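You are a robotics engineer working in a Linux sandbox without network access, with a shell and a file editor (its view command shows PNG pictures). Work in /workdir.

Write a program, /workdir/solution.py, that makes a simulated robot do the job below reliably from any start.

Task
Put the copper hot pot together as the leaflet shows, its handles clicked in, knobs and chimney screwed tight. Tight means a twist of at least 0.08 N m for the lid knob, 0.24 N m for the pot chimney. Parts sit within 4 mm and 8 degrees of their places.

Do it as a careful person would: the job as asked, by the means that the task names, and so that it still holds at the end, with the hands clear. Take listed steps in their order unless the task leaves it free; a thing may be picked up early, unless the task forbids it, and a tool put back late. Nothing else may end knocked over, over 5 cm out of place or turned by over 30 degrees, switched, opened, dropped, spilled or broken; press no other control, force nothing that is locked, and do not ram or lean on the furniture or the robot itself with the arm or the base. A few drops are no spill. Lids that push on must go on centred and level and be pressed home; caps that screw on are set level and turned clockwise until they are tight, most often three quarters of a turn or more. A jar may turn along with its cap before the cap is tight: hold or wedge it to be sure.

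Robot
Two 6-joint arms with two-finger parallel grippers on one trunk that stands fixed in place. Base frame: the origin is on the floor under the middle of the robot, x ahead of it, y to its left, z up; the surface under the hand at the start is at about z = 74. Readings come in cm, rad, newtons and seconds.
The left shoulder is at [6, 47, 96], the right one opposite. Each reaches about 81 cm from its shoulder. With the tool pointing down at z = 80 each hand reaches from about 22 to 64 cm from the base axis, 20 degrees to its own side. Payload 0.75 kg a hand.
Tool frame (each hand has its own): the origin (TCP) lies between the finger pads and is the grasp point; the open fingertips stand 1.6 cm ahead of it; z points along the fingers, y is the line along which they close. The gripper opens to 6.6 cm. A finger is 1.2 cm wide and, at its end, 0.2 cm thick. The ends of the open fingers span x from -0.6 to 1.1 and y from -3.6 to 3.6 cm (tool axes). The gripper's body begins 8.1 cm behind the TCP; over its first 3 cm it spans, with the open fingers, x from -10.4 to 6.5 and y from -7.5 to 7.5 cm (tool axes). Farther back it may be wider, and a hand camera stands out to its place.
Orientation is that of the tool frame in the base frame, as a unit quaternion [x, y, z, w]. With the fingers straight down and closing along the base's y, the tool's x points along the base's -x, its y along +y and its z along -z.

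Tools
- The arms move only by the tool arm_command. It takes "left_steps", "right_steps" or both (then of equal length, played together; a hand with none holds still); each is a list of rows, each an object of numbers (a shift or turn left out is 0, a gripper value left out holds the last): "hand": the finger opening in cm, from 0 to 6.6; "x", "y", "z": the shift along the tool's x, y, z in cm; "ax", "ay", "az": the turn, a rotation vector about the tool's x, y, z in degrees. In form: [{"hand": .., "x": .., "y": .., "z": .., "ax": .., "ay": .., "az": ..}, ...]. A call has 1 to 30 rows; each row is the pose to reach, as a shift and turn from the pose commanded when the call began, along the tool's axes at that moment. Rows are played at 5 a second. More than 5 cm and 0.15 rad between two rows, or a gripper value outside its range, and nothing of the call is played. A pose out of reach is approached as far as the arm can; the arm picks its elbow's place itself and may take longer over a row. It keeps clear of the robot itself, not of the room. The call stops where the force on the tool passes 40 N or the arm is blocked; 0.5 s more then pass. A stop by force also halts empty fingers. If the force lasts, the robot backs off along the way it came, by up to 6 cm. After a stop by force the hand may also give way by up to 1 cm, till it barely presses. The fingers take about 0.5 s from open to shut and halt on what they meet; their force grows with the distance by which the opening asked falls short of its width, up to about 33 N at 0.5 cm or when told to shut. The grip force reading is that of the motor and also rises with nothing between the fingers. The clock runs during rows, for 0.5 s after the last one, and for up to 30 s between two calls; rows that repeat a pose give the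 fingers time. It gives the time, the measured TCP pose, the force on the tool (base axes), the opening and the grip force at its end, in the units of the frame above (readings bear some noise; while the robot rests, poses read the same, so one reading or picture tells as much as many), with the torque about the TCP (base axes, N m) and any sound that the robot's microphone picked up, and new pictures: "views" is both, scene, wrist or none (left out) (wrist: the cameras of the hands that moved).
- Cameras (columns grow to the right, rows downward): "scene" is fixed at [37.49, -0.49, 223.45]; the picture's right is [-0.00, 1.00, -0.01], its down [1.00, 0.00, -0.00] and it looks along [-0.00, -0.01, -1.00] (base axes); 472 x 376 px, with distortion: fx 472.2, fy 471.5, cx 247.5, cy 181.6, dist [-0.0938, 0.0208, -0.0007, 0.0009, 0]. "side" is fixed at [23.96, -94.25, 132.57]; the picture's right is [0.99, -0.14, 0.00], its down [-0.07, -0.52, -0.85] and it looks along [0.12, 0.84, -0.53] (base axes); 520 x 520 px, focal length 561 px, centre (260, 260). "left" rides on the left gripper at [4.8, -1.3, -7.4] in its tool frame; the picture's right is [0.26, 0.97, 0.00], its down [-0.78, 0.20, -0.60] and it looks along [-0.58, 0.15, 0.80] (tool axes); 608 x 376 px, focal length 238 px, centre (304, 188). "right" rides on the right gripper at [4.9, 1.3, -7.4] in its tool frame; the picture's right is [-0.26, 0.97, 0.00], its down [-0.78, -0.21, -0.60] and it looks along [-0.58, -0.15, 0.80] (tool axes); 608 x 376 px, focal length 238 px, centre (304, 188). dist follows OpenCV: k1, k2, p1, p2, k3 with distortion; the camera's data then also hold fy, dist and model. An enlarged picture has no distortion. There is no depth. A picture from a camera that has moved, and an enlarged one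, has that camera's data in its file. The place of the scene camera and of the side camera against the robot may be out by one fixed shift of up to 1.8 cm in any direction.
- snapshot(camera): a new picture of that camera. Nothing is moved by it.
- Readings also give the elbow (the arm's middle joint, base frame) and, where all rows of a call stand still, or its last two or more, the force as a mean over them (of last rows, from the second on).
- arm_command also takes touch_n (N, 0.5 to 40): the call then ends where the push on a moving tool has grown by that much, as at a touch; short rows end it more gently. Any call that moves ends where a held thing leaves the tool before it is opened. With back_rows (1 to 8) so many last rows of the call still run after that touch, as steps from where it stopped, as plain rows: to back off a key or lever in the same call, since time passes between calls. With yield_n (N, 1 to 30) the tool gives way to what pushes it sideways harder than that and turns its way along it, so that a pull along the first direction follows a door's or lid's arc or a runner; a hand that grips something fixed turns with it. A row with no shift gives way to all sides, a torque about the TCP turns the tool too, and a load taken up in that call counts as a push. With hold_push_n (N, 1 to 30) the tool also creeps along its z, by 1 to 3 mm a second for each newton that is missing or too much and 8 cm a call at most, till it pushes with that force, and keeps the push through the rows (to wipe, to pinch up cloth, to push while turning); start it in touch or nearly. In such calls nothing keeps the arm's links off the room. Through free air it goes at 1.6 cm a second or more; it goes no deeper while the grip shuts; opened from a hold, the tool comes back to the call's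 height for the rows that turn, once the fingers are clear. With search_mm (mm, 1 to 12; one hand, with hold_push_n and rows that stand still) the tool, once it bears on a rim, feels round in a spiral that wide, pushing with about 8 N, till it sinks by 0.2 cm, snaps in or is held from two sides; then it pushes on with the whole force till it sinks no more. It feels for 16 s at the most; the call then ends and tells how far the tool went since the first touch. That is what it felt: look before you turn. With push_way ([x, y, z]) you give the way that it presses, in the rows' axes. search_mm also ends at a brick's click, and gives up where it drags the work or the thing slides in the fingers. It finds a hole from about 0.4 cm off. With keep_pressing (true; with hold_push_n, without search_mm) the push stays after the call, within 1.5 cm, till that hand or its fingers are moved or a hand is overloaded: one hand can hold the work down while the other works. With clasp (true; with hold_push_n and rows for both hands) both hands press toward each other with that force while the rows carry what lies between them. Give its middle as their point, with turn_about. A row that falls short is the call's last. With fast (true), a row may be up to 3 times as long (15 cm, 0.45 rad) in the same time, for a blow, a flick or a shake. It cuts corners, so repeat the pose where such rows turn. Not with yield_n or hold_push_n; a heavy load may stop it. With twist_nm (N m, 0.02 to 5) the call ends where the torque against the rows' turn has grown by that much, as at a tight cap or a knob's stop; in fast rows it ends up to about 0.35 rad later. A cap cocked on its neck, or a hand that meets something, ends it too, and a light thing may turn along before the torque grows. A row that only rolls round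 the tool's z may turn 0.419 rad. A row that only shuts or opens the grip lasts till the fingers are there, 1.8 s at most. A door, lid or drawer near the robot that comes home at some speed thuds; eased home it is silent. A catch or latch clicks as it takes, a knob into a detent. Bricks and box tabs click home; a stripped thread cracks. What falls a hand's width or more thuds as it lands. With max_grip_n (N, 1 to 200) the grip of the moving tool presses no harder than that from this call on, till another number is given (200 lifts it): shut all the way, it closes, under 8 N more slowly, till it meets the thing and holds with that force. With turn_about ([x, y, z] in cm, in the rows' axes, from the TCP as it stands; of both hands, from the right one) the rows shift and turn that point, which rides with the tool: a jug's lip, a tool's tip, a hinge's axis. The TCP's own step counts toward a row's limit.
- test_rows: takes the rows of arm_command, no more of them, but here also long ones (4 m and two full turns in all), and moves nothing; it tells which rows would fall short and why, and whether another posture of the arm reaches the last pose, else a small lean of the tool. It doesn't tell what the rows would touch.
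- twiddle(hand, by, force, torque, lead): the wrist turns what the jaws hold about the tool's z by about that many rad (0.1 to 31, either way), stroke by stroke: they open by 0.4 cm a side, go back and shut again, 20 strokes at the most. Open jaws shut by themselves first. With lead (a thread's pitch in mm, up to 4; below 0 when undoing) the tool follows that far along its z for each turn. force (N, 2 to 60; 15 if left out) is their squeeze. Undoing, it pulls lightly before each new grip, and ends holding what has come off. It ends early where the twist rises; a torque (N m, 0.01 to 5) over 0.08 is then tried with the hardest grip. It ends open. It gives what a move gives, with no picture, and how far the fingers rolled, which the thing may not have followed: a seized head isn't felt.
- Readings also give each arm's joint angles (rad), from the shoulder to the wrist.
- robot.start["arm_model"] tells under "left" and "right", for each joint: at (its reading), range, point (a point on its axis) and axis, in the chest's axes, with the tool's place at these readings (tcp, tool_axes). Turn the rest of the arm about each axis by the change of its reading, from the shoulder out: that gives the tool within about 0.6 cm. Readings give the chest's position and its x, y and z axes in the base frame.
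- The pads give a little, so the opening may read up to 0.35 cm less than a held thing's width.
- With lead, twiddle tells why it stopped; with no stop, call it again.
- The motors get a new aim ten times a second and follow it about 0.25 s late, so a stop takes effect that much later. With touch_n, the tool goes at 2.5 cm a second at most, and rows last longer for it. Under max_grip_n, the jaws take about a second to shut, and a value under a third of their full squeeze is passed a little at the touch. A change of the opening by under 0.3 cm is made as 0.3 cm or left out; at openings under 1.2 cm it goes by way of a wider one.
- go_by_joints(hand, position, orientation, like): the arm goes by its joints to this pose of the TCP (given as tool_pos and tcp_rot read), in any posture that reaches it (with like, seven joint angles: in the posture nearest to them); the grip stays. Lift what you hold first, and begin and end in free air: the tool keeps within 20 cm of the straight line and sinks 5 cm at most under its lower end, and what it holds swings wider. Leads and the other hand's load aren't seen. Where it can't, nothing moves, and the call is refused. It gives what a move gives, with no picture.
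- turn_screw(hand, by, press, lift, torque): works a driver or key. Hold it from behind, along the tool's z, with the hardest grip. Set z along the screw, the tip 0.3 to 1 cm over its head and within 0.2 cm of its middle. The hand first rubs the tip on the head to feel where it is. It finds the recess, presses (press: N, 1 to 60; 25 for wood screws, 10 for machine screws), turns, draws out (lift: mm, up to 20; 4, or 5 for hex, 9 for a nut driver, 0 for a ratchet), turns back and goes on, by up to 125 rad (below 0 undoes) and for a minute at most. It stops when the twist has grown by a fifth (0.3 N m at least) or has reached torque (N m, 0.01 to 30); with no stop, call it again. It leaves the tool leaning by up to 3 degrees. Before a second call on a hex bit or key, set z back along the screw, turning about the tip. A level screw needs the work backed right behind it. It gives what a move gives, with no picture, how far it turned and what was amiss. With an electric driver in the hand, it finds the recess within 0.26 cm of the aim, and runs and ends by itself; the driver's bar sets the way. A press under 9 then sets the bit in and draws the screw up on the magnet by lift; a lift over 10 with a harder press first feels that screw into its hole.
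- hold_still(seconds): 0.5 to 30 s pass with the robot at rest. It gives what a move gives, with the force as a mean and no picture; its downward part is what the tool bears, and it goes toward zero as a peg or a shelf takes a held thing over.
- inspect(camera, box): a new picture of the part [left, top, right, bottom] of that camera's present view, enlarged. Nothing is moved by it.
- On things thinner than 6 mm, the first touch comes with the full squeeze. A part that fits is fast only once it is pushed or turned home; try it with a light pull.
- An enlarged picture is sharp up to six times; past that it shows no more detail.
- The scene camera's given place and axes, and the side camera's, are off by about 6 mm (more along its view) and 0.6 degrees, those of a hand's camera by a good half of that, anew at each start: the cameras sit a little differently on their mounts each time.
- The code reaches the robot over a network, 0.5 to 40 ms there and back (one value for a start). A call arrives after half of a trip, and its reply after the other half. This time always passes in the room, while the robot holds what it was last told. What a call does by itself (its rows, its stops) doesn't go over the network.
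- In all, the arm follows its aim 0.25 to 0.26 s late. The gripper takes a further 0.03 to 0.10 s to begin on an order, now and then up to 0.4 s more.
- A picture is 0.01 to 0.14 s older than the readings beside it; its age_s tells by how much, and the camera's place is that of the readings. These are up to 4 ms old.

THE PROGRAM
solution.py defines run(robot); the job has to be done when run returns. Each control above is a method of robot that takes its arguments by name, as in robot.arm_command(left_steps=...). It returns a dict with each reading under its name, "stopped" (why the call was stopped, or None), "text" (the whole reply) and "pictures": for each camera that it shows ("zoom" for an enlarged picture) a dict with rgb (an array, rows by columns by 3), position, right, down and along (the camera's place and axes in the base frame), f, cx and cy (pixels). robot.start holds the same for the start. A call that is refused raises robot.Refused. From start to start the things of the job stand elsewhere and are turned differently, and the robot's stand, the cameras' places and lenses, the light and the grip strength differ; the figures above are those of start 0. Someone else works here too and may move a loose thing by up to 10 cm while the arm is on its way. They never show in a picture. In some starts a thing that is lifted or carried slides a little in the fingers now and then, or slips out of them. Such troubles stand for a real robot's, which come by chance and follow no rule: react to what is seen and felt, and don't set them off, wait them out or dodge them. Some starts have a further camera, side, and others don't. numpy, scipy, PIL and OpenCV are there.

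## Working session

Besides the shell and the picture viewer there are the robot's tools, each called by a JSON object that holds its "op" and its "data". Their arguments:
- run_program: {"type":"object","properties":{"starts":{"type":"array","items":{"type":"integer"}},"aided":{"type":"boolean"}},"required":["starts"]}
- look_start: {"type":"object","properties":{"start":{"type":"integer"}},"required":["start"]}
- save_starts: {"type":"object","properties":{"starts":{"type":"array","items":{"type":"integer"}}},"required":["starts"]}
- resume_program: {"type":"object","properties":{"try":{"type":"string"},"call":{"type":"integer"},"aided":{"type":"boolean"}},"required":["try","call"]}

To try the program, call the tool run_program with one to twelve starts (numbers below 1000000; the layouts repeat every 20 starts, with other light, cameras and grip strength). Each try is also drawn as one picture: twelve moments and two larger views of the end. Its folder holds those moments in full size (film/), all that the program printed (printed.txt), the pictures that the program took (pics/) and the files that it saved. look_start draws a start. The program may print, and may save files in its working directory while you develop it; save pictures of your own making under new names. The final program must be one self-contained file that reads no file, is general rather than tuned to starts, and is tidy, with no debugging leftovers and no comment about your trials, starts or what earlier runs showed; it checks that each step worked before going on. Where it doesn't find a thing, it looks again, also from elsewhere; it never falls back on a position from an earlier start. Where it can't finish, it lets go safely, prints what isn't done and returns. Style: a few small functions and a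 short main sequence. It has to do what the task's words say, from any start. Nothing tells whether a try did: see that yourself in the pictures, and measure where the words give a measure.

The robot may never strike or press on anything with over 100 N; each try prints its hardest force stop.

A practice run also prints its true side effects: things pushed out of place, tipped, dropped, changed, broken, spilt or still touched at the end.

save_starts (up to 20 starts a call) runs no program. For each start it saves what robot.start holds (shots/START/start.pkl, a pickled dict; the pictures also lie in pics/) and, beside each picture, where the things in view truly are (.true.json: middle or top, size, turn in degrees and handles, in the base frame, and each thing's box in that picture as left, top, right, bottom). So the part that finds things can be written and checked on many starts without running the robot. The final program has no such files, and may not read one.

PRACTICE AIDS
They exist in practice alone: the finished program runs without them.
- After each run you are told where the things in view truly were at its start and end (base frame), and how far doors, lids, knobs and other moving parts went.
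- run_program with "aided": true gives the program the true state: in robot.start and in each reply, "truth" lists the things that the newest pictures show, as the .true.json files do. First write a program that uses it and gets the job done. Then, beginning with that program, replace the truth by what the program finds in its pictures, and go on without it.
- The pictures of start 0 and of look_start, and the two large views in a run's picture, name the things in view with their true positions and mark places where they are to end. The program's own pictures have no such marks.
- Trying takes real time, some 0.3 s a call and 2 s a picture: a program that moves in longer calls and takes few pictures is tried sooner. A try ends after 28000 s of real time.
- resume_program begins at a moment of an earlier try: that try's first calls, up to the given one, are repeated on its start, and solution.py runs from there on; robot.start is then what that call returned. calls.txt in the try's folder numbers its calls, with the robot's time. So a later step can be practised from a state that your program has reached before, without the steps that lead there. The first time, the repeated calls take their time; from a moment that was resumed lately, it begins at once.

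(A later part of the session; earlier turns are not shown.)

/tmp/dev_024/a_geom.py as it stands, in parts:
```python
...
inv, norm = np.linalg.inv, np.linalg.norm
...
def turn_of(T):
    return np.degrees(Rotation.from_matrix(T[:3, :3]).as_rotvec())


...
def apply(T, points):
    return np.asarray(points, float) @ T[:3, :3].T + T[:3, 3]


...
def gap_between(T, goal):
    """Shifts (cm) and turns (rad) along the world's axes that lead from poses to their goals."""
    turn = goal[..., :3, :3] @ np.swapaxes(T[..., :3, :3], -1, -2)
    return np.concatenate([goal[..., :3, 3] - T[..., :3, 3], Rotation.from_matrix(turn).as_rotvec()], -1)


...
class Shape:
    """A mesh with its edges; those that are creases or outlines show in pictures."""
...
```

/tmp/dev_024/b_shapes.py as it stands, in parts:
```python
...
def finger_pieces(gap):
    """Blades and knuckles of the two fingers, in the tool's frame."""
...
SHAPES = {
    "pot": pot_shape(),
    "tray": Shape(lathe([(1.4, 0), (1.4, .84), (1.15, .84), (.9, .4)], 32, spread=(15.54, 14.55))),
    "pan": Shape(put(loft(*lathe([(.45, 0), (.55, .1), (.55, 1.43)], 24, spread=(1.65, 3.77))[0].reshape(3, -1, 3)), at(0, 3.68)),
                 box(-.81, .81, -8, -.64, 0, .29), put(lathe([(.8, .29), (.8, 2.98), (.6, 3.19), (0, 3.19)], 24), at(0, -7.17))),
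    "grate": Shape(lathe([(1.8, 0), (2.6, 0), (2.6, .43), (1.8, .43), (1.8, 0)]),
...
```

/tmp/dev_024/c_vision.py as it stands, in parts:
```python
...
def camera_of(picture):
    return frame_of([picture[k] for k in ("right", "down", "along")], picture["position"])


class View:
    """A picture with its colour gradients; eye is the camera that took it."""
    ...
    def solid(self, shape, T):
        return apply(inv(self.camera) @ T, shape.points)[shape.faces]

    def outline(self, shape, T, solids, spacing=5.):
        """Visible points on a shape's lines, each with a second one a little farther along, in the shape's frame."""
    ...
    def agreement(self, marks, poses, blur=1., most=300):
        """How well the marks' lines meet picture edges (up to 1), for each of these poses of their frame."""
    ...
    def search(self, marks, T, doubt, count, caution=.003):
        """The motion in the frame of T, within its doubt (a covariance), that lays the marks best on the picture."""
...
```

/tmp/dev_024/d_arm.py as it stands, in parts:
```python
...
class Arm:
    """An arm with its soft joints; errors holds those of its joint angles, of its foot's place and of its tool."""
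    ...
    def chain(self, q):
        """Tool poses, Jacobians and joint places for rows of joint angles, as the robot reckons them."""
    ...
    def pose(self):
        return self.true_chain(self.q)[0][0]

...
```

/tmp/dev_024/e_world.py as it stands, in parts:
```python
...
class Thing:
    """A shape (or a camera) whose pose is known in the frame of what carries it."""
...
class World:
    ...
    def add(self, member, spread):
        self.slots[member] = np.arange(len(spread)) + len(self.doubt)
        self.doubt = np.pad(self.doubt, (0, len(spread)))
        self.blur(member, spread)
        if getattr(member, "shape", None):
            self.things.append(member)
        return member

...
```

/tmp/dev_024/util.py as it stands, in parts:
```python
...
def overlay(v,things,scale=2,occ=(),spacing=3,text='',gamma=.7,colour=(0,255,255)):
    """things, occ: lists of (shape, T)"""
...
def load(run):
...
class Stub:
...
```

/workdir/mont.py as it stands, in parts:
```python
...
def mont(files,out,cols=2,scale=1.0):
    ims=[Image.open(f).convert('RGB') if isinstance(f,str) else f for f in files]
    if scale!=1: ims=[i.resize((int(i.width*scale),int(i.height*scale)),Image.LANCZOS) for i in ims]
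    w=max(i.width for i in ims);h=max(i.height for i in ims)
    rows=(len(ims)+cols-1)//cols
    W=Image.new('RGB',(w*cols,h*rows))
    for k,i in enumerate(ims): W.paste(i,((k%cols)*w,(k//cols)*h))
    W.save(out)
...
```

```bash
cd /workdir/dev; cat i_steps.py z_main.py hooks.py b.sh build.py
```

```text
# ---------------------------------------------------------------- putting parts in

# Where a part is tried next when it has met a rim.
PECKS = .1 * np.array([(0, 0), (0, 0), (0, .7), (0, -.7), (.8, 0), (-.8, 0), (0, 1.4), (0, -1.4), (1.2, 1.2), (-1.2, -1.2),
                       (1.2, -1.2), (-1.2, 1.2)])
DOOR_TO_LEFT = 186


def cut_corner(world, arm, divider):
    """Looks at a divider's face: above 0 if its cut corner is on the side where it is thought to be."""
    tries = [divider.pose @ hand_pose((0, -4 * side, 11), 90 * side) for side in (1, -1)]
    travel(world, arm, min(tries, key=lambda T: arm.strain(T[None])[0]))
    view = look(world, arm, divider)
    side = np.sign(apply(inv(divider.pose), view.camera[:3, 3])[1])
    spots = lattice([.9, 1.2, 1.5, 1.8], [.4 * side], [.2, .4, .6])
    uv = view.project(apply(divider.pose, np.r_[spots, spots * (-1, 1, 1)])).astype(np.float32)
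    free, held = cv2.remap(tints(view).sum(0), uv[None], None, cv2.INTER_LINEAR).reshape(2, -1).mean(1)
    mark('cut', score=free - held)
    return free - held


def standoff(thing):
    """How far the highest point of a part's underside is above its seat."""
    points = thing.shape.points
    return apply(thing.offset, points[points[:, 2] < .01])[:, 2].max()


def entered(thing, z=0.):
    """Whether a part is in its seat, down to a height or to where it comes to rest."""
    part = PARTS[thing.kind]
    return (thing.base is not None and norm(thing.offset[:2, 3]) < .6
            and standoff(thing) < max(z, part.rest) + min(.35, .6 * (part.depth - part.rest)))


def line_up(world, arm, thing, goal, point=(0, 0, 0)):
    """Brings a point of a held part to where goal(), a pose for the part, has it."""
    for tries in (3, 3, 2):
        if norm(gap_between(thing.pose, goal()) * LEVER) > 3:
            raise Mishap(f"the {thing.kind} is far off its way")
        arm.reach(tool_for(thing, goal()), apply(thing.local, point), .05, 4., tries)
        look(world, arm, about=None if thing.kind == "lid" else apply(thing.pose, point))
        if norm((apply(goal(), point) - apply(thing.pose, point))[:2]) < .07:
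            break


def lower_in(world, arm, thing):
    """Brings a held part over its seat and lowers it; where it meets a rim, it is lifted and tried again."""
    part, over = PARTS[thing.kind], lambda shift, z: thing.goal @ at(*shift, z)
    loose = [thing.base] * (thing.base is not world.pot)

    def sinks(shift, z):
        arm.move(tool_for(thing, over(shift, z)), speed=3.)
        return entered(thing, z)

    travel(world, arm, tool_for(thing, over(part.aside, part.depth + (3.5 if any(part.aside) else 2))))
    look(world, arm, world.pot, thing)
    for base in loose:
        world.blur(base, flat(.2))
        look(world, arm, base, about=focus(base))
    arm.reach(tool_for(thing, over(part.aside, part.depth + .9)), thing.local[:3, 3], .15, 6., 2)
    for shift in PECKS:
        look(world, arm, thing, *loose, about=focus(thing))
        line_up(world, arm, thing, lambda: over(shift, part.depth + .35))
        down = all(sinks(shift, z) for z in [*np.arange(part.depth - .7, part.rest + .3, -1.6), part.rest - .25])
        look(world, arm, about=focus(thing))
        mark('peck', down=down, height=standoff(thing), off=thing.offset[:3, 3])
        if down:
            return
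        arm.move(at(z=part.depth + .5 - thing.offset[2, 3]) @ arm.pose, speed=4.)
        world.blur(thing, (.03, .01, .03, .2, 1, .3), arm.pose @ PAD)
        world.blur(thing.base, flat(.1 if loose else .02))
    raise Mishap(f"the {thing.kind} does not go in")


def slide_in(world, arm, pan):
    """Slides the ash pan in. It barely fits between its rails, so it enters rolled, with one edge between them;
    that edge is laid against its rail, and then the other one comes down. Its nose is down so that its handle
    clears the tray's rim."""
    pot, corner, door = world.pot, at(2.2, 8), lambda: apply(pot.pose, (0, -7, 1.5))

    def before(back, rise, side=0., roll=0.):
        dip = pose(turn=(-min(3.5, .6 * back + .5), 0, 0)) @ pose(turn=(0, roll, 0))
        return pan.goal @ at(side, -back, rise) @ corner @ dip @ inv(corner)

    def advances(back, *way):
        arm.move(tool_for(pan, before(back, *way)), speed=2.5)
        world.blur(pan, (.03, .01, .03, .1, .5, .7), arm.pose @ PAD)
        world.blur(pot, flat(.05, .4))
        if back > 5:
            look(world, arm, pot, pan, about=door())
        mark('slid', off=pan.offset[:3, 3], corner=apply(pan.offset, (2.2, 8, 0)), turn=turn_of(pan.offset))
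        return -pan.offset[1, 3] < max(back, 0) + .4

    if norm(pan.offset[:3, 3] * (8, 1, 4)) > 11:
        travel(world, arm, tool_for(pan, before(17, 2.5)))
        look(world, arm, pot, pan)
        arm.reach(tool_for(pan, before(12.6, 1, -.3, 9)), within=.15, speed=5., tries=2)
        look(world, arm, pot, pan, about=door())
    for side, roll in ((-.3, 9), (-.3, 9), (-.4, 10), (-.2, 8), (-.3, 11), (-.3, 7.5)):
        arm.move(tool_for(pan, before(10.4, .3, side, roll)), speed=3.)
        line_up(world, arm, pan, lambda: before(10.2, .1, side, roll), corner[:3, 3])
        steps = [(8.8, 0, side, roll), (7.8, -.05, side, roll), (7.8, -.1, .3, roll), (7.6, -.15, .3, -1), (5.5, 0), (3, 0), (1, 0), (-.35, 0)]
        if all(advances(*step) for step in steps):
            return
    raise Mishap("the pan does not go in")


def press_home(arm, handle):
    """Presses a handle down, harder and harder, till it clicks."""
    for force in (6, 12, 18, 24, 30):
        if not arm.clicked:
            arm.move(tool_for(handle, handle.goal), speed=2., rest=3, push=(0, 0, -force))
            mark('press', force=force, off=handle.offset[:3, 3], clicked=arm.clicked)
    if not arm.clicked and standoff(handle) > .25:
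        raise Mishap("the handle does not click in")


def tightens(arm, least):
    """Turns a gripped part by short steps till the wrist is at its end, or it takes well over the least torque."""
    felt = [0]
    while arm.rolled < 2.6:
        felt.append(arm.roll(.04 if felt[-1] > least else .25))
        if felt[-2] > least and felt[-1] > least + .04:
            mark('tight', felt=np.array(felt[-4:]))
            return True
    mark('stroke', to=max(felt))
    return False


def screw(world, arm, thing):
    """Runs a part down its thread, stroke by stroke, with a light push."""
    part, (least, height) = PARTS[thing.kind], THREADS[thing.kind]
    world.hand_over(thing, thing.base, thing.goal @ at(z=np.clip(thing.offset[2, 3], 0, part.rest)), flat(.05, 1))
    for _ in range(8):
        arm.play(arm.at_ease()[None], 1)
        arm.grip(opening(thing.kind), rest=3)
        arm.roll(-2.8 - arm.rolled)
        world.blur(world.pot, flat(.05, .5))
        world.blur(thing.base, flat(.05))
        world.blur(thing, (0, 0, part.rest / 3, 0, 0, 0))
        look(world, arm, thing, about=focus(thing))
        drift = apply(thing.pose, (0, 0, height)) - apply(arm.pose, PAD[:3, 3])
        if norm(drift * (1, 1, .5)) > .15:
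            arm.reach(pose(drift) @ arm.pose, speed=3., within=.15, tries=3)
        arm.grip(0, rest=5, force=22.)
        if not holds(arm, thing):
            raise Mishap(f"the fingers miss the {thing.kind}")
        arm.move(at(z=-.4 * part.rest) @ arm.pose, speed=2., push=(0, 0, -2))
        if tightens(arm, least):
            return
    raise Mishap(f"the {thing.kind} does not get tight")


def free_seats(world, kind):
    """The seats for a kind of part that are still empty, each as (what it is on, where)."""
    pot = world.pot
    seats = {"pan": [(pot, at(0, -4.4, .6))], "grate": [(pot, at(z=8.38))], "charcoal": [(pot, at(z=8.81))],
             "divider": [(pot, at(yaw=yaw) @ at(6.55, 0, 5.95)) for yaw in (45, 135, 225, 315)],
             "handle": [(pot, at(x, 0, 9.72, 90)) for x in (11.43, -11.43)],
             "lid": [(pot, at(z=11.48, yaw=yaw)) for yaw in (0, 180)],
             "knob": [(stud, at(z=1.77)) for stud in world.all("stud")], "chimney": [(pot, at(z=13.4))],
             "pipe": [(world.all("chimney")[0], at(z=6.33))], "cap": [(world.all("pipe")[0], at(z=4.23))]}[kind]
    taken = [apply(thing.pose, PARTS[kind].point) for thing in world.all(kind) if thing.placed]
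    return [(base, seat) for base, seat in seats if all(norm(apply(base.pose @ seat, PARTS[kind].point) - p) > 3 for p in taken)]


def best_seat(world, arm, thing):
    """The cost, grip and seat that suit an arm best."""
    kind, plans = thing.kind, []
    turns = {"pan": [0], "divider": [0], "lid": [0], "handle": [0, 180]}.get(kind, ROUND)
    holds = inv(thing.local)[None] if thing.carrier is arm else grips(kind)
    for base, seat in free_seats(world, kind):
        cost, hold, goal = choose(world, arm, thing, np.array([base.pose @ seat @ at(yaw=turn) for turn in turns]), holds)
        plans.append((cost, hold, base, inv(base.pose) @ goal))
    mark('plan', kind=kind, cost=np.array([plan[0] for plan in plans]))
    return min(plans, key=lambda plan: plan[0])


def nearest_arm(world, thing):
    return min(world.arms, key=lambda arm: norm(thing.pose[:2, 3] - arm.shoulder[:2]) * (thing.carrier is not arm))


def fetch(world, arm, thing):
    """Turns the pot, or the part, till an arm can bring the part in, and picks it up."""
    kind, pot = thing.kind, world.pot
    if kind == "pan":
        move_pot(world, DOOR_TO_LEFT)
    if kind == "divider" and cut_corner(world, arm, thing) < 0:
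        world.flip(thing)
    cost, hold, base, seat = best_seat(world, arm, thing)
    if kind == "pan" and cost > 20:
        _, hold, goal = choose(world, arm, thing, at(*thing.pose[:3, 3], yaw_of(pot.pose))[None], grips(kind))
        take(world, arm, thing, hold)
        lift(world, arm, thing)
        put_down(world, arm, thing, goal)
        cost, hold, base, seat = best_seat(world, arm, thing)
    elif cost > 3 and kind not in ("pan", "pipe", "cap"):
        out = apply(base.pose @ seat, PARTS[kind].point)[:2] - pot.pose[:2, 3]
        home = arm.shoulder[:2] - pot.pose[:2, 3]
        turn = wrap(np.degrees(np.arctan2(home[1], home[0]) - np.arctan2(out[1], out[0])))
        move_pot(world, yaw_of(pot.pose) + turn * (norm(out) > 2) - 45 * np.sign(turn) * (kind == "divider"))
        cost, hold, base, seat = best_seat(world, arm, thing)
    park(world, world.other(arm))
    inside = thing.carrier is pot
    take(world, arm, thing, hold)
    if not (inside and kind == "pan"):
        lift(world, arm, thing)


def install(world, thing):
    """Brings a part to its seat and home, from whatever state it is in."""
    kind, arm = thing.kind, nearest_arm(world, thing)
    if not entered(thing):
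        if thing.carrier is not arm:
            fetch(world, arm, thing)
        _, _, thing.base, thing.seat = best_seat(world, arm, thing)
        (slide_in if kind == "pan" else lower_in)(world, arm, thing)
    elif thing.carrier is not arm:
        take(world, arm, thing, choose(world, arm, thing, thing.pose[None], grips(kind))[1])
    if kind == "handle":
        press_home(arm, thing)
    if kind in THREADS:
        screw(world, arm, thing)
    let_go(world, arm, thing, thing.base, thing.goal)
    look(world, arm, thing, about=focus(thing))
    mark('placed', kind=kind, off=thing.offset[:3, 3], turn=turn_of(thing.offset))
    if not entered(thing):
        raise Mishap(f"the {kind} does not sit right")
    thing.placed = True


# ---------------------------------------------------------------- trouble

def back_off(world, arm):
    """Brings a hand away from whatever it was at; it keeps only a part that it still holds."""
    thing = held_by(world, arm)
    if thing is world.pot:
        let_go(world, arm, thing, None, upright(thing.pose, TABLE))
    elif thing and holds(arm, thing):
        return
    elif thing and thing.base and norm(thing.offset[:3, 3] * (1, 1, .3)) < 1.5:
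        world.hand_over(thing, thing.base, thing.goal @ at(z=PARTS[thing.kind].rest), ASKEW[0])
    elif thing:
        world.hand_over(thing, None, upright(thing.pose, TRAY), flat(1, 5))
    if arm.gap < 6.4:
        arm.grip(min(6.6, arm.gap + 1.2), rest=3)
        arm.move(arm.pose @ BACK, speed=6.)
        arm.grip(6.6)


def recover(world, thing):
    """Clears the view and finds the pot and a part afresh."""
    for arm in world.arms:
        back_off(world, arm)
        park(world, arm)
    find_again(world, world.pot)
    if thing and thing.carrier not in (*world.arms, *world.family(world.pot)):
        find_again(world, thing)


def persist(world, step, thing=None, tries=3):
    """Does a step, and begins it anew after a mishap."""
    for attempt in range(tries):
        try:
            if attempt:
                recover(world, thing)
            return step(world, thing) if thing else step(world)
        except Mishap as mishap:
            print(f"trouble: {mishap}")
            mark('MISHAP', what=str(mishap))
    raise Mishap("it was tried several times")


ORDER = ["pan", "grate", "charcoal"] + ["divider"] * 4 + ["handle"] * 2 + ["lid"] * 2 + ["knob"] * 2 + ["chimney", "pipe", "cap"]


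def prepare(robot):
    world = World(robot)
    for arm in world.arms:
        side = np.sign(arm.shoulder[1])
        arm.swing_to(arm.postures(hand_pose((11, 27 * side, 105), -90 * side)[None])[0][0])
    survey(world)
    for thing in world.things:
        world.blur(thing, flat(.08, .7))
    for arm in world.arms:
        calibrate(world, arm)
    persist(world, find_door)
    return world


def run(robot):
    world = resumed(robot) or prepare(robot)
    for k, kind in enumerate(ORDER):
        if k >= sum(t.placed for t in world.things):
            checkpoint(world, k)
            persist(world, install, min((t for t in world.all(kind) if not t.placed), key=lambda t: t.pose[0, 3]))
    for arm in world.arms:
        park(world, arm)


# ================================================================ DEV HOOKS
import pickle as _pk, time as _tm, traceback as _tb, sys as _sys, io as _io
np.set_printoptions(precision=2, suppress=True, linewidth=170)
cv2.setNumThreads(1)
LOG = []
NCALL = [0]
def mark(tag, **k):
    LOG.append(dict(name='mark', tag=tag, n=NCALL[0], **k))
class Spy:
    def __init__(s, robot):
        s._r = robot; s.start = robot.start; s.Refused = robot.Refused; s.last = r = robot.start; s.key = r['t'], [r['left_tool_pos'], r['right_tool_pos']]
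        LOG.append(dict(name='start', tag='', reply=_pack(robot.start), n=0))
    def __getattr__(s, name):
        def f(**k):
            who = []; fr = _sys._getframe(1)
            while fr and fr.f_code.co_name != 'run':
                who.append(fr.f_code.co_name); fr = fr.f_back
            r = getattr(s._r, name)(**k); NCALL[0] += 1; s.last = r
            if 't' in r and 'left_tool_pos' in r: s.key = r['t'], [r['left_tool_pos'], r['right_tool_pos']]
            LOG.append(dict(name=name, tag='', args=k, reply=_pack(r), n=NCALL[0], wall=_tm.time(), cpu=_tm.process_time(), who=who[::-1]))
            return r
        return f
def _pack(r):
    r = dict(r)
    if r.get('pictures'):
        r['pictures'] = {c: {**p, 'rgb': None} for c, p in r['pictures'].items()}
    return r
class _P(_pk.Pickler):
    def persistent_id(s, o):
        if isinstance(o, Spy): return 'robot'
        if isinstance(o, type) and o.__name__ in ('World', 'Arm', 'Thing', 'Shape'): return 'class ' + o.__name__
        if isinstance(o, Shape):
            for k, v in SHAPES.items():
                if v is o: return 'shape ' + k
            return 'none'
def _dumps(world):
    b = _io.BytesIO(); _P(b).dump(world); return b.getvalue()
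def _loads(data, robot):
    class U(_pk.Unpickler):
        def persistent_load(s, k):
            return robot if k == 'robot' else None if k == 'none' else globals()[k[6:]] if k[:5] == 'class' else SHAPES[k[6:]]
    return U(_io.BytesIO(data)).load()
def checkpoint(world, name):
    world.robot.hold_still(seconds=.5); mark('checkpoint', label=name)
    open(f'world_{name}.pkl', 'wb').write(_pk.dumps((_dumps(world), None, NCALL[0], *world.robot.key)))
def resumed(robot):
    import glob
    if robot.start['t'] < 1: return None
    for path in sorted(glob.glob('/workdir/runs/*/world_*.pkl'))[::-1]:
        key = _pk.load(open(path, 'rb'))[3:]
        if key and abs(key[0] - robot.start['t']) < .6 and np.allclose(key[1], [robot.start['left_tool_pos'], robot.start['right_tool_pos']], atol=.1):
            return restore(robot, path)
    raise RuntimeError('no checkpoint')
def restore(robot, path):
    data, scene, n = _pk.load(open(path, 'rb'))[:3]; world = _loads(data, robot); NCALL[0] = n
    for a in world.arms: a.clockwise = np.sign(a.axes[5] @ a.home[:3, 2])
    if not world.all('stud'):
        for lid in world.all('lid'):
            stud = world.add(Thing('stud', at(0, -6.46), lid), flat(.02))
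            for k in world.all('knob'):
                if k.carrier is lid: k.carrier, k.local = stud, inv(stud.local) @ k.local
    for t in world.things: t.seat, t.base = getattr(t, 'seat', None), getattr(t, 'base', None)
    return world
_refine = World.refine
def _logged_refine(world, view, things, sought=(), reaches=(6, 3, 3)):
    before = [t.pose for t in world.things]; arms = [a.pose for a in world.arms]
    out = _refine(world, view, things, sought, reaches)
    mark('refine', camera=view.camera, side=getattr(view.eye.carrier, 'side', 'scene'), before=before, arms0=arms, arms=[a.pose for a in world.arms], gaps=[a.gap for a in world.arms],
         things=[(t.kind, t.pose, getattr(t.carrier, 'side', getattr(t.carrier, 'kind', None)), out.get(t)) for t in world.things], sought=[s[0].kind for s in sought],
         fingers=[v for t, v in out.items() if t.kind == 'fingers'])
    return out
World.refine = _logged_refine
_follow = Arm.follow
def _logged_follow(arm, path, speed, *a, **k):
    goal = arm.true_chain(path[-1])[0][0]; start = arm.pose
    try:
        return _follow(arm, path, speed, *a, **k)
    finally:
        mark('follow', side=arm.side, start=start, goal=goal, got=arm.pose, q=arm.q, want=path[-1])
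Arm.follow = _logged_follow
_run = run
def run(robot):
    try:
        _run(Spy(robot))
    except BaseException:
        print(_tb.format_exc()[-700:])
    finally:
        _pk.dump(LOG, open('log.pkl', 'wb'))
cd /workdir; python3 dev/build.py $(cd dev; ls [a-o]_*.py | sed 's/.py$//') ${1:-z_main} hooks && python3 -c "import solution"
import sys
parts=sys.argv[1:]
open('/workdir/solution.py','w').write(''.join(open(f'/workdir/dev/{p}.py').read() for p in parts))
```

```bash
cd /workdir; cat /tmp/l4.py; python3 /tmp/l4.py 2>&1 | tail -30; cat dev/util.py dev/brief.py dev/odd.py dev/fake.py dev/sub.py dev/see.py
```

```text
import sys
sys.path.insert(0,'/workdir/dev')
from util import *
L=load('024_start110')
for l in L:
    if l['tag'] in('spot','again','yaw','door'): print({k:v for k,v in l.items() if k!='name'})
ref=[l for l in L if l['tag']=='refine' and l['n']<=30][-1]; P=[T for k,T,c,g in ref['things'] if k=='pot'][0]; print(P[:3,3],yaw_of(P))
f=[l for l in L if l['tag']=='follow'][-1]; print(f['got'],f['goal'][:3,3],f['q'])
ref=[l for l in L if l['tag']=='refine' and l['side']=='right'][-1]; eye=inv(ref['arms'][1])@ref['camera']
l=[l for l in L if l['n']==32 and l['name']=='snapshot'][0]; v=View(l['reply']['pictures']['right'],Thing('camera',f['got']@eye))
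mont([overlay(v,[(SHAPES['pot'],P)],1.5,spacing=4)],'/workdir/pics/m.png',1,1)
p=l['reply']['pictures']['right']; print('cam read',camera_of(p)[:3,3],'est',v.camera[:3,3],turn_of(inv(camera_of(p))@v.camera),p.get('age_s'))
print([ (t['name'],t['centre'],t['foot_top_z'],t['tilt']) for t in l['reply']['truth'] if 'pot' in t['name']])
m=v.outline(SHAPES['pot'],P,[v.solid(SHAPES['pot'],P)],6.)
mo=v.search(m,P,np.diag([2,2,2,2,2,2.])**2,20000); T=P@pose(mo[:3],mo[3:]); print(mo,(T-P)[:3,3],v.agreement(m,T[None]))
ref=[l for l in L if l['tag']=='refine' and l['n']<=30][-1]
mont([overlay(v,[(SHAPES[k],TT) for k,TT,c,g in ref['things'] if k!='pot']+[(SHAPES['pot'],T)],1.5,spacing=4)],'/workdir/pics/m.png',1,1)
for l in L:
    if l['name']=='arm_command' and l['n'] in(24,31): print(l['reply']['text'][:420])
 [ 0.    0.    0.    1.  ]] [58.91 -6.57 92.94] [ 0.51  1.1   0.34  0.51  1.38 -1.06]
cam read [ 56.84 -15.12  94.81] est [ 56.62 -14.87  95.04] [-3.4  -3.4   4.04] 0.038
[('copper hot pot', [59.1, -3.7, 81.2], [74.0, 88.5], 0)]
[ 2.1   0.85 -2.74  1.1  -3.76  0.37] [-1.95 -1.16 -2.74] [0.46]
t: 64.2
left_tool_pos: [10.87, 26.78, 105.05]
left_tcp_rot: [0.697, 0.717, -0.004, 0.004]
left_ft_force: [1.7, -6.1, 0.9]
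left_torque: [-0.24, 0.02, -0.02]
left_finger_gap: 6.59
left_finger_force: 0.1
left_joint angles: [1.332, -0.508, 0.0, 2.082, 0.003, 1.559, -0.209]
left_elbow: [3.8, 56.1, 125.09]
right_tool_pos: [58.32, -6.73, 91.14]
right_tcp_rot: [-0.669, 0.683, 0.199, 0.216]
right_ft_force: [3.9, 2.3, 1.6]
rig
t: 78.0
left_tool_pos: [10.84, 26.9, 105.08]
left_tcp_rot: [0.697, 0.717, -0.003, 0.003]
left_ft_force: [1.1, -3.7, 0.7]
left_torque: [-0.13, 0.04, 0.02]
left_finger_gap: 6.59
left_finger_force: 0.1
left_joint angles: [1.333, -0.511, 0.0, 2.084, 0.002, 1.56, -0.209]
left_elbow: [3.82, 56.2, 125.08]
right_tool_pos: [58.41, -7.05, 91.46]
right_tcp_rot: [-0.667, 0.684, 0.2, 0.217]
right_ft_force: [0.9, 0.6, 1.3]
right_t
import os
os.environ['OMP_NUM_THREADS']='1'; os.environ['OPENBLAS_NUM_THREADS']='1'
import sys,pickle,json,glob,time
sys.path[:0]=['/workdir/dev','/workdir']
for _p in sorted(glob.glob('/workdir/dev/[a-o]_*.py')): exec(compile(open(_p).read(),_p,'exec'))
cv2.setNumThreads(1)
MARKS=[]
def mark(tag,**k): MARKS.append((tag,k))
from PIL import Image, ImageDraw
from mont import mont
np.set_printoptions(precision=2,suppress=True,linewidth=170)
def overlay(v,things,scale=2,occ=(),spacing=3,text='',gamma=.7,colour=(0,255,255)):
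    """things, occ: lists of (shape, T)"""
    im=cv2.resize((255*(v.rgb/255.)**gamma).astype(np.uint8),None,fx=scale,fy=scale,interpolation=cv2.INTER_CUBIC)
    solids=[v.solid(*a) for a in list(things)+list(occ)]
    for sh,T in things:
        m=v.outline(sh,T,solids,spacing)
        for u in v.project(apply(T,m[:,0])): cv2.circle(im,tuple(np.round(((u+.5)*scale-.5)*16).astype(int)),int(5*scale),colour,-1,cv2.LINE_AA,4)
    cv2.putText(im,str(text),(4,16),0,.5,(255,255,0),1)
    return Image.fromarray(im)
NAMES={'copper hot pot':'pot','ash pan':'pan','fire grate':'grate','charcoal stick':'charcoal','broth divider':'divider','half lid':'lid','draught pipe':'pipe','damper cap':'cap','loop handle':'handle','lid knob':'knob','pot chimney':'chimney'}
def truth_pose(t):
    n=NAMES[t['name']]; T=at(*t['centre'][:2],t['foot_top_z'][0],t['yaw'])
    if n=='lid': T=T@at(0,5.02)
    if n=='handle': T=T@at(yaw=90)
    return n,T
def truth_things(s):
    seen={}
    for f in glob.glob(f'/workdir/shots/{s%20}/pics/*.true.json'):
        for t in json.load(open(f))['things']: seen[t['name'],tuple(t['centre'])]=t
    return [truth_pose(seen[k]) for k in sorted(seen)]
class Lazy(dict):
    def __getitem__(s,k):
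        if k=='rgb' and s.get('rgb') is None: return np.array(Image.open(s['file']).convert('RGB'))
        return dict.__getitem__(s,k)
def load(run):
    L=pickle.load(open(f'/workdir/runs/{run}/log.pkl','rb'))
    files=sorted(glob.glob(f'/workdir/runs/{run}/pics/*.png'),key=lambda f:int(os.path.basename(f).split('_')[0]))
    need=[(l,c) for l in L[1:] for c in (l.get('reply',{}).get('pictures') or {})]
    later=files[len(files)-len(need):]
    for (l,c),f in zip(need,later):
        p=l['reply']['pictures'][c]=Lazy(l['reply']['pictures'][c],file=f)
        if p.get('rgb') is not None and p['rgb'].ndim<3: p['rgb']=cv2.imdecode(p['rgb'],1)
    P=L[0]['reply'].get('pictures') or {}
    for c in P: P[c]=Lazy(P[c],file=f'/workdir/runs/{run}/pics/000_{c}.png',rgb=None)
    return L
class Stub:
    def __init__(s,start): s.start=start
"""python3 dev/brief.py RUN... : the marks of a run, in short"""
import sys
sys.path.insert(0,'/workdir/dev')
from util import *
def f(a,n=2): return ' '.join(f'%.{n}f'%x for x in np.atleast_1d(a))
for run in sys.argv[1:]:
    L=pickle.load(open(f'/workdir/runs/{run}/log.pkl','rb')); out=[run]; t=0
    for l in L[1:]:
        g=l['tag']
        if l['name']!='mark':
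            r=l['reply']; t=r.get('t',t)
            for x in r['text'].splitlines():
                if 'heard' in x: out.append(f"{x[7:30]}@{l['n']}")
            if l['name']=='arm_command' and l['who'][-4:-2]==['take','grip'] and 'move_pot' in l['who']: out.append('POT')
        elif g=='checkpoint': out.append(f"\n k{l['label']}@{l['n']} t{t:.0f}")
        elif g=='peck': out.append('peck%s(%.2f)'%('+' if l['down'] else '-',l['height']))
        elif g=='placed': out.append(f"{l['kind']} {f(10*l['off'],1)} /{norm(l['turn'][:2]):.0f}d")
        elif g=='tight': out.append('T(%s)'%f(l['felt']))
        elif g=='stroke': out.append('S%.2f'%l['to'])
        elif g=='MISHAP': out.append(f"!!{l['n']} {l['what'][:70]}!!")
        elif g=='spot' and 'far' in l: out.append(f"moved@{l['n']} {l['kind']} {f(l['motion'],1)}")
        elif g=='again': out.append(f"again {l['kind']} {l['score']:.2f} by {f(l['by'],1)}")
        elif g=='yaw' and abs(l['by'])>4 and l['n']>10: out.append(f"yaw{l['by']:.0f}")
        elif g=='slid' and -l['off'][1]>9.3: out.append('blocked')
        elif g=='press' and l['clicked']: out.append(f"{l['force']}N")
    print(' '.join(out))
"""python3 dev/odd.py RUN... : only the steps of brief.py with something odd in them"""
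import subprocess,sys,re
for line in subprocess.run(['python3','/workdir/dev/brief.py']+sys.argv[1:],capture_output=True,text=True).stdout.splitlines():
    odd=not line.startswith(' k') or re.search(r'!!|peck-|moved|blocked|thud|crack|POT.*POT|yaw|again',line) or ('handle' in line and 'snap' not in line)
    m=re.search(r'(\w+) (-?[\d.]+) (-?[\d.]+) (-?[\d.]+) /(\d+)d',line)
    if m and (max(abs(float(x)) for x in m.groups()[1:4])>2.5 or int(m[5])>2): odd=True
    if odd: print(line[:int(__import__('os').environ.get('W',330))])
"""Kinematic smoke test: python3 dev/fake.py 0 1 2 (uses solution.py as built, no vision, no contact)."""
import os
os.environ['OMP_NUM_THREADS']='1'; os.environ['OPENBLAS_NUM_THREADS']='1'
import pickle,sys,time,numpy as np
sys.path[:0]=['/workdir','/workdir/dev']
import solution as S
import util as U
class Fake:
    class Refused(Exception): pass
    def __init__(s,n):
        s.n=n; s.start=pickle.load(open(f'/workdir/shots/{n}/start.pkl','rb')); s.A={h:S.Arm(s,h) for h in('left','right')}; s.r=dict(s.start); s.t=0; s.T={}; s.r['text']='click'; s.worst={}; s.calls=0
    def put(s,h,T):
        a=s.A[h]; q,m=a.solve(T[None],a.q); a.q=q[0]; s.T[h]=T
        if m[0]>.05 or (abs(q[0,3:])>3.05).any() or q[0,4]>2.19: print('  LIMIT',h,q[0],m)
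        s.r[h+'_tool_pos']=T[:3,3]; s.r[h+'_tcp_rot']=S.Rotation.from_matrix(T[:3,:3]).as_quat(); s.r[h+'_joint angles']=np.insert(q[0],2,0)
    def go_by_joints(s,hand,position,orientation,like):
        s.A[hand].q=np.array(like)[S.JOINTS]; s.put(hand,S.frame_of(S.Rotation.from_quat(orientation).as_matrix().T,position)); s.t+=2; return dict(s.r)
    def arm_command(s,**k):
        s.calls+=1
        for h in s.A:
            T0=P=s.T[h]
            for r in k.get(h+'_steps',[]):
                T=T0@S.pose([r.get(a,0) for a in 'xyz'],[r.get('a'+a,0) for a in 'xyz']); g=S.gap_between(P,T); P=T; s.t+=.2
                assert S.norm(g[:3])<5 and (S.norm(g[3:])<.15 or S.norm(g[:3])<1e-2 and S.norm(g[3:])<.419),g
                s.put(h,T)
                if 'hand' in r:
                    near=getattr(s,'taken',None)
                    s.r[h+'_finger_gap']=r['hand'] if r['hand']>0 else S.PARTS[near.kind].width
        s.t+=.5
        return dict(s.r)
def survey(w):
    o=pickle.load(open(f'/tmp/world{w.robot._r.n}.pkl','rb')); tt=U.truth_things(w.robot._r.n); w.robot._r.world=w; w.front=o.front
    for t in o.things:
        T=t.pose; c=[T for n,T in tt if n==t.kind]
        if t.kind in('pot','divider'): T=S.at(*T[:3,3],S.yaw_of(min(c,key=lambda C:S.norm(C[:2,3]-T[:2,3]))))
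        w.add(S.Thing(t.kind,S.upright(T,S.TABLE if t.kind in('pot','tray') else S.TRAY)),S.flat(.1,1))
    w.pot=w.all('pot')[0]
    for lid in w.all('lid'): w.add(S.Thing('stud',S.at(0,-6.46),lid),S.flat(.02))
class V:
    def __getattr__(s,k): return lambda *a,**k: np.ones((9,2,3))
if __name__=='__main__':
    import __main__; __main__.World,__main__.Thing,__main__.Arm,__main__.Shape=S.World,S.Thing,S.Arm,S.Shape
    S.survey=survey; S.World.refine=lambda w,v,things,*a,**k:{t:1. for t in things}; S.World.hand_view=lambda w,a,about=None:V()
    S.Arm.lag=lambda a,q,way,push:0*q; S.checkpoint=lambda *a:None; S.tightens=lambda a,l:(a.roll(5.4),S.chance.random()<.3)[1]; S.cut_corner=lambda *a:1.; S.World.scan_yaw=lambda *a:None; S.World.spot=lambda *a:1.
    import builtins
    U.World,U.Thing,U.Arm,U.Shape
    sys.modules['builtins'].__dict__.update(World=S.World,Thing=S.Thing,Arm=S.Arm,Shape=S.Shape)
    sys.modules['util'].__dict__.update(World=S.World,Thing=S.Thing,Arm=S.Arm,Shape=S.Shape)
    _take,_choose=S.take,S.choose
    def take(w,a,t,hold,*r,**k):
        print(f'{a.side[0]}:{t.kind[:3]}/%.0f'%(180-S.tilt_of(hold)),end=' '); w.robot._r.taken=t; return _take(w,a,t,hold,*r,**k)
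    S.take=take
    for n in map(int,sys.argv[1:]):
        f=Fake(n); t0=time.time(); print(n,end=' '); S.LOG.clear()
        try: S._run(S.Spy(f))
        except S.Mishap as e: print('MISHAP',e)
        print('t %.0f calls %d cpu %.0f'%(f.t,f.calls,time.time()-t0),flush=True)
def sub(f,*pairs):
    s=open('/workdir/dev/'+f).read()
    for a,b in zip(pairs[::2],pairs[1::2]):
        assert s.count(a)==1,(f,a,s.count(a)); s=s.replace(a,b)
    open('/workdir/dev/'+f,'w').write(s)
def cut(f,a,b,new):
    s=open('/workdir/dev/'+f).read(); assert s.count(a)==1,(f,a); i=s.index(a); j=s.index(b,i+1) if b else len(s)
    open('/workdir/dev/'+f,'w').write(s[:i]+new+s[j:])
"""python3 dev/see.py RUN cols scale call... : pictures with the fitted outlines (-call: plain)"""
import sys
sys.path.insert(0,'/workdir/dev')
from util import *
def view_of(L,n):
    l=[l for l in L if l['n']==n and l['name'] in('snapshot','inspect')][0]; p=list(l['reply']['pictures'].values())[0]
    m=[m for m in L if m['n']==n and m['tag']=='refine']; m=m[-1] if m else None
    return View(p,Thing('camera',m['camera'] if m else camera_of(p))),m
if __name__=='__main__':
    ims=[]; run=None
    for a in sys.argv[3:]:
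        if '_' in a: run=a; L=load(run); continue
        crop=None
        if ':' in a: a,crop=a.split(':'); crop=list(map(int,crop.split(',')))
        n=int(a); v,m=view_of(L,abs(n)); sc=float(sys.argv[2]); th=[]
        if m and n>0:
            th=[(SHAPES[k],T) for k,T,c,ag in m['things']]
            if m['side']!='scene': k=int(m['side']=='right'); th.append((Shape(*finger_pieces(m['gaps'][k])),m['arms'][k]))
        im=overlay(v,th,sc,spacing=5,text=f'{run} {n}')
        ims.append(im.crop([int(c*sc) for c in crop]) if crop else im)
    mont(ims,'/workdir/pics/m.png',int(sys.argv[1]),1)
```

View /workdir/pics/m.png

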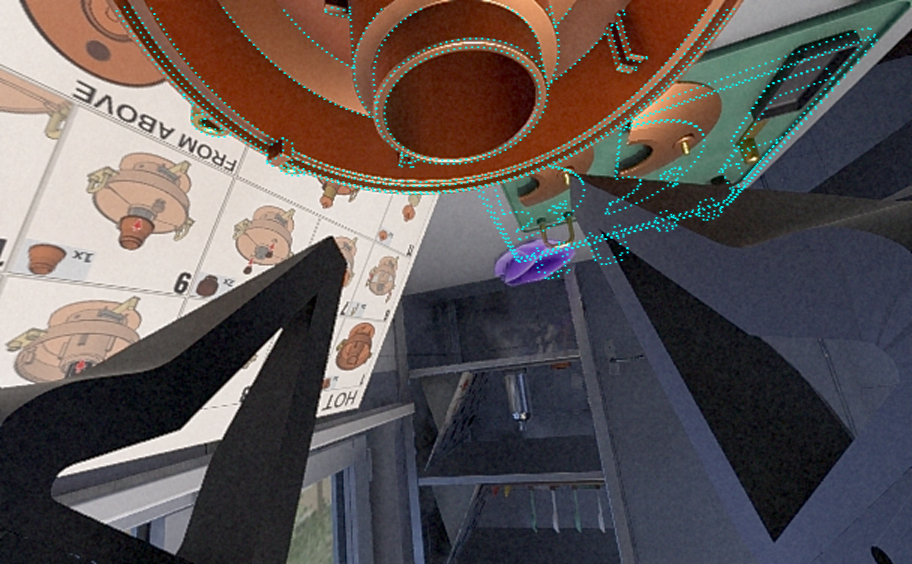

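```bash
cd /workdir; cat > /tmp/l5.py <<'E'
import sys
sys.path.insert(0,'/workdir/dev')
from util import *
# pot estimate error vs truth, and correction of the camera at each hand look, against the posture
for s in range(100,112):
    L=load(f'024_start{s}'); q={}; 
    for l in L:
        if l['tag']=='follow': q[l['side']]=l['q']
        if l['tag']=='refine' and l['side']!='scene' and l['n']>10 and l['side'] in q:
            k=int(l['side']=='right'); d=gap_between(l['arms0'][k],l['arms'][k])
            if norm(d[:3])>.45 or norm(d[3:])*57>1.2: print(s,l['n'],l['side'][0],q[l['side']],d[:3],d[3:]*57,l['sought'])
E
python3 /tmp/l5.py
```

```text
100 12 r [ 0.18 -0.29  2.22 -0.    1.22  0.18] [ 0.31 -0.07 -0.08] [-0.38 -1.72 -0.67] ['tray']
101 12 r [ 0.17 -0.18  2.12  0.    1.21  0.16] [0.17 0.46 0.11] [ 2.06 -0.86 -0.58] ['tray']
102 12 r [ 0.13 -0.28  2.21 -0.    1.22  0.14] [-0.45  0.02  0.01] [ 0.58  2.3  -0.97] ['tray']
103 12 r [ 0.31 -0.16  2.1  -0.    1.21  0.31] [-0.2  -0.17 -0.06] [ 1.57  2.66 -6.57] ['tray']
104 12 r [ 0.34 -0.25  2.19 -0.    1.21  0.34] [ 0.07 -0.21 -0.13] [-1.05 -1.04  2.45] ['tray']
105 12 r [ 0.61 -0.2   2.13  0.    1.21  0.61] [ 0.51 -0.41 -0.06] [-0.81 -1.26 -1.18] ['tray']
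106 12 r [ 0.46 -0.18  2.11 -0.    1.21  0.46] [-0.24  0.11 -0.04] [0.71 2.28 1.59] ['tray']
107 12 r [ 0.53 -0.02  1.94 -0.    1.22  0.53] [-0.68  0.2  -0.04] [ 0.4   2.52 -0.12] ['tray']
107 17 l [ 0.59  0.51  1.44  0.04  1.19 -1.02] [-0.42 -0.4   0.01] [-0.05  0.11  0.18] ['pot']
108 12 r [ 0.52 -0.11  2.04  0.    1.22  0.52] [-0.02  0.24  0.03] [ 2.03  1.1  -4.58] ['tray']
109 12 r [ 0.63 -0.21  2.14  0.    1.21  0.63] [0.64 0.8  0.01] [ 2.5  -1.8   0.19] ['tray']
110 12 r [ 0.46 -0.07  1.99 -0.    1.22  0.46] [0.1  0.5  0.05] [ 2.76 -0.75 -5.2 ] ['tray']
111 12 r [ 0.2  -0.14  2.08  0.    1.22  0.2 ] [-0.12  0.98  0.21] [ 4.34  0.02 -0.82] ['tray']
111 14 r [ 0.18  0.21  1.74 -0.08  1.2   1.75] [ 0.15 -0.45 -0.14] [ 0.54 -0.47  0.39] ['tray']
```

```bash
cd /workdir; cat > /tmp/l6.py <<'E'
import sys
sys.path.insert(0,'/workdir/dev')
from util import *
Q=[]
for s in range(100,112):
    L=pickle.load(open(f'/workdir/runs/024_start{s}/log.pkl','rb')); q={}; 
    for l in L:
        if l['tag']=='follow': q[l['side']]=l['q']
        if l['tag']=='refine' and l['side']!='scene' and l['n']>10 and l['side'] in q: Q.append([s,l['n'],*q[l['side']]])
Q=np.array(Q); print(np.percentile(Q[:,2:],[0,1,5,50,95,99,100],axis=0))
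for j,sg in((4,1),(5,1),(5,-1),(6,1)):
    o=Q[np.argsort(sg*Q[:,j])]; seen=set()
    for r in o:
        if r[0] not in seen and len(seen)<4: seen.add(r[0]); print(j,r)
L=load('024_start110')
for l in L:
    if l['n'] in range(18,34):
        if l['name']!='mark': print(l['n'],l['name'],l['who'][-3:],l['reply'].get('right_joint angles'),l['reply'].get('stopped'))
        elif l['tag'] in('spot','again','MISHAP'): print('   ',{k:v for k,v in l.items() if k!='name'})
        elif l['tag']=='follow': print('   ',l['q'],l['want'])
E
python3 /tmp/l6.py; ls runs/024_start110
```

```text
[[-0.32 -0.29  0.57 -0.61  0.32 -2.8 ]
 [-0.17 -0.14  0.81 -0.31  0.4  -2.64]
 [ 0.07  0.09  0.97 -0.14  0.62 -1.96]
 [ 0.94  0.51  1.29  0.    1.19 -0.13]
 [ 1.16  0.74  2.32  0.51  1.5   2.38]
 [ 1.2   0.82  2.49  0.71  1.59  2.8 ]
 [ 1.23  0.93  2.59  0.87  1.73  2.82]]
4 [111.   696.     1.11   0.88   0.57  -0.04   1.73   0.53]
4 [105.    44.     0.96   0.85   0.71   0.23   1.69  -1.8 ]
4 [ 107.   1071.      1.05    0.74    0.72   -0.03    1.65    1.96]
4 [109.   982.     1.1    0.71   0.76  -0.01   1.72   1.95]
5 [102.   603.     1.08   0.53   1.79  -0.61   0.79   1.8 ]
5 [103.   486.     0.71   0.9    1.12  -0.59   1.26   2.  ]
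5 [109.   144.     0.82   0.08   2.31  -0.39   0.7   -1.88]
5 [111.    39.     1.06   0.51   1.45  -0.35   1.13   1.36]
5 [100.    58.     0.47   0.28   2.32   0.87   0.74  -2.25]
5 [102.    50.     0.59   0.36   2.2    0.83   0.73  -2.16]
5 [111.    55.     0.43   0.37   2.18   0.77   0.79  -2.28]
5 [106.    52.     0.3    0.22   2.4    0.75   0.64  -2.18]
6 [104.    62.     0.89   0.23   2.31  -0.23   0.32  -0.  ]
6 [106.    67.     0.78   0.31   2.24   0.56   0.34  -1.48]
6 [101.    65.     0.83   0.38   2.11   0.45   0.38  -1.37]
6 [105.    65.     0.75   0.28   2.29   0.56   0.39  -1.58]
18 hold_still ['checkpoint'] [1.312, -0.513, 0.0, 2.073, -0.037, 1.607, -0.339] None
19 arm_command ['follow', 'play', 'call'] [1.314, -0.513, 0.0, 2.073, -0.037, 1.607, -0.339] None
    [ 0.67  0.67  1.1   0.32  0.91 -0.61] [ 0.67  0.67  1.09  0.31  0.91 -0.6 ]
20 snapshot ['look', 'hand_view', 'picture'] None None
    {'tag': 'spot', 'n': 20, 'kind': 'pot', 'near': np.float32(0.018938946), 'count': 249}
    {'tag': 'MISHAP', 'n': 20, 'what': 'the pot is not where it should be'}
21 arm_command ['follow', 'play', 'call'] [1.314, -0.513, 0.0, 2.072, -0.037, 1.607, -0.339] None
    [ 1.33 -0.51  2.08  0.    1.56 -0.21] [ 1.34 -0.51  2.08  0.    1.57 -0.21]
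22 inspect ['find_again', 'overhead_view', 'picture'] None None
    {'tag': 'again', 'n': 22, 'kind': 'pot', 'score': np.float32(0.51051086), 'by': array([-5.45,  6.86]), 'yaw': np.float64(171.70421094047973)}
23 inspect ['find_again', 'overhead_view', 'picture'] None None
    {'tag': 'again', 'n': 23, 'kind': 'pan', 'score': np.float32(0.7887456), 'by': array([-0.  ,  0.09]), 'yaw': np.float64(0.163250061602203)}
24 arm_command ['follow', 'play', 'call'] [0.511, 1.129, 0.0, 0.3, 0.504, 1.389, -1.049] None
    [ 0.51  1.13  0.3   0.5   1.39 -1.05] [ 0.51  1.09  0.35  0.51  1.36 -1.06]
25 snapshot ['look', 'hand_view', 'picture'] None None
    {'tag': 'spot', 'n': 25, 'kind': 'pot', 'near': np.float32(0.07250893), 'count': 270}
    {'tag': 'MISHAP', 'n': 25, 'what': 'the pot is not where it should be'}
26 arm_command ['follow', 'play', 'call'] [0.513, 1.094, 0.0, 0.297, 0.485, 1.45, -1.012] None
    [ 0.51  1.09  0.3   0.49  1.45 -1.01] [ 0.51  1.09  0.3   0.49  1.45 -1.01]
27 arm_command ['follow', 'play', 'call'] [1.316, -0.506, 0.0, 2.098, -0.037, 1.599, -0.33] None
    [ 1.32 -0.51  2.1  -0.04  1.6  -0.33] [ 1.32 -0.51  2.08 -0.04  1.6  -0.33]
28 arm_command ['follow', 'play', 'call'] [1.318, -0.506, 0.0, 2.079, -0.035, 1.602, -0.337] None
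    [ 1.32 -0.51  2.08 -0.04  1.6  -0.34] [ 1.32 -0.51  2.08 -0.04  1.6  -0.33]
29 inspect ['find_again', 'overhead_view', 'picture'] None None
    {'tag': 'again', 'n': 29, 'kind': 'pot', 'score': np.float32(0.53124845), 'by': array([-0.07, -0.07]), 'yaw': np.float64(171.20581245953244)}
30 inspect ['find_again', 'overhead_view', 'picture'] None None
    {'tag': 'again', 'n': 30, 'kind': 'pan', 'score': np.float32(0.7825885), 'by': array([-0.02,  0.02]), 'yaw': np.float64(-0.7084024378712528)}
31 arm_command ['follow', 'play', 'call'] [0.506, 1.098, 0.0, 0.354, 0.508, 1.37, -1.063] None
    [ 0.51  1.1   0.34  0.51  1.38 -1.06] [ 0.51  1.09  0.34  0.51  1.37 -1.06]
32 snapshot ['look', 'hand_view', 'picture'] None None
    {'tag': 'spot', 'n': 32, 'kind': 'pot', 'near': np.float32(0.09088071), 'count': 264}
    {'tag': 'MISHAP', 'n': 32, 'what': 'the pot is not where it should be'}
calls.txt
film
film.png
log.pkl
pics
printed.txt
solution.py
world_0.pkl
```

```bash
cd /workdir; cat > /tmp/l7.py <<'E'
import sys
sys.path.insert(0,'/workdir/dev')
from util import *
L=load('024_start110')
ref=[l for l in L if l['tag']=='refine' and l['side']=='right'][-1]; eye=inv(ref['arms'][1])@ref['camera']
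last=[l for l in L if l['tag']=='refine' and l['n']<=30][-1]
print([(k,T[:3,3]) for k,T,c,g in last['things'] if k in('pot','tray')])
A=Arm(Stub(L[0]['reply']),'right')
ims=[]
for n in (20,25,32):
    f=[l for l in L if l['tag']=='follow' and l['n']<n][-1]
    l=[l for l in L if l['n']==n and l['name']=='snapshot'][0]; p=l['reply']['pictures']['right']; C=f['got']@eye; v=View(p,Thing('camera',C))
    print(n,'read',camera_of(p)[:3,3],'est',C[:3,3],turn_of(inv(camera_of(p))@C), 'fk',(A.chain(f['q'])[0][0]@A.mount)[:3,3])
    th=[(SHAPES[k],T) for k,T,c,g in last['things']]
    ims.append(overlay(v,th,1.2,spacing=4))
    fing=(Shape(*finger_pieces(6.6)),f['got'])
    sol=[v.solid(*a) for a in th+[fing]]
    m=np.vstack([apply(inv(C)@T,v.outline(sh,T,sol,6.)) for sh,T in th])
    mo=v.search(m,C,np.diag([1.5,1.5,1.5,3,3,3.])**2,40000); C2=C@inv(pose(mo[:3],mo[3:])); print('  agr',v.agreement(m,(C@pose(mo[:3],mo[3:]))[None]),'true-est',gap_between(C,C2)*(1,1,1,57,57,57),'true-read',gap_between(camera_of(p),C2)*(1,1,1,57,57,57),'est-read',gap_between(camera_of(p),C)*(1,1,1,57,57,57))
    ims.append(overlay(View(p,Thing('camera',C2)),th,1.2,spacing=4))
mont(ims,'/workdir/pics/m.png',2,1)
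E
python3 /tmp/l7.py
```

```text
[('tray', array([ 49.44, -32.65,  74.01])), ('tray', array([44.95, 32.13, 74.04])), ('pot', array([59.23, -3.57, 74.  ]))]Traceback (most recent call last):
  File "/tmp/l7.py", line 12, in <module>
    l=[l for l in L if l['n']==n and l['name']=='snapshot'][0]; p=l['reply']['pictures']['right']; C=f['got']@eye; v=View(p,Thing('camera',C))
                                                                  ~~~~~~~~~~~~~~~~~~~~~~^^^^^^^^^
KeyError: 'right'
```

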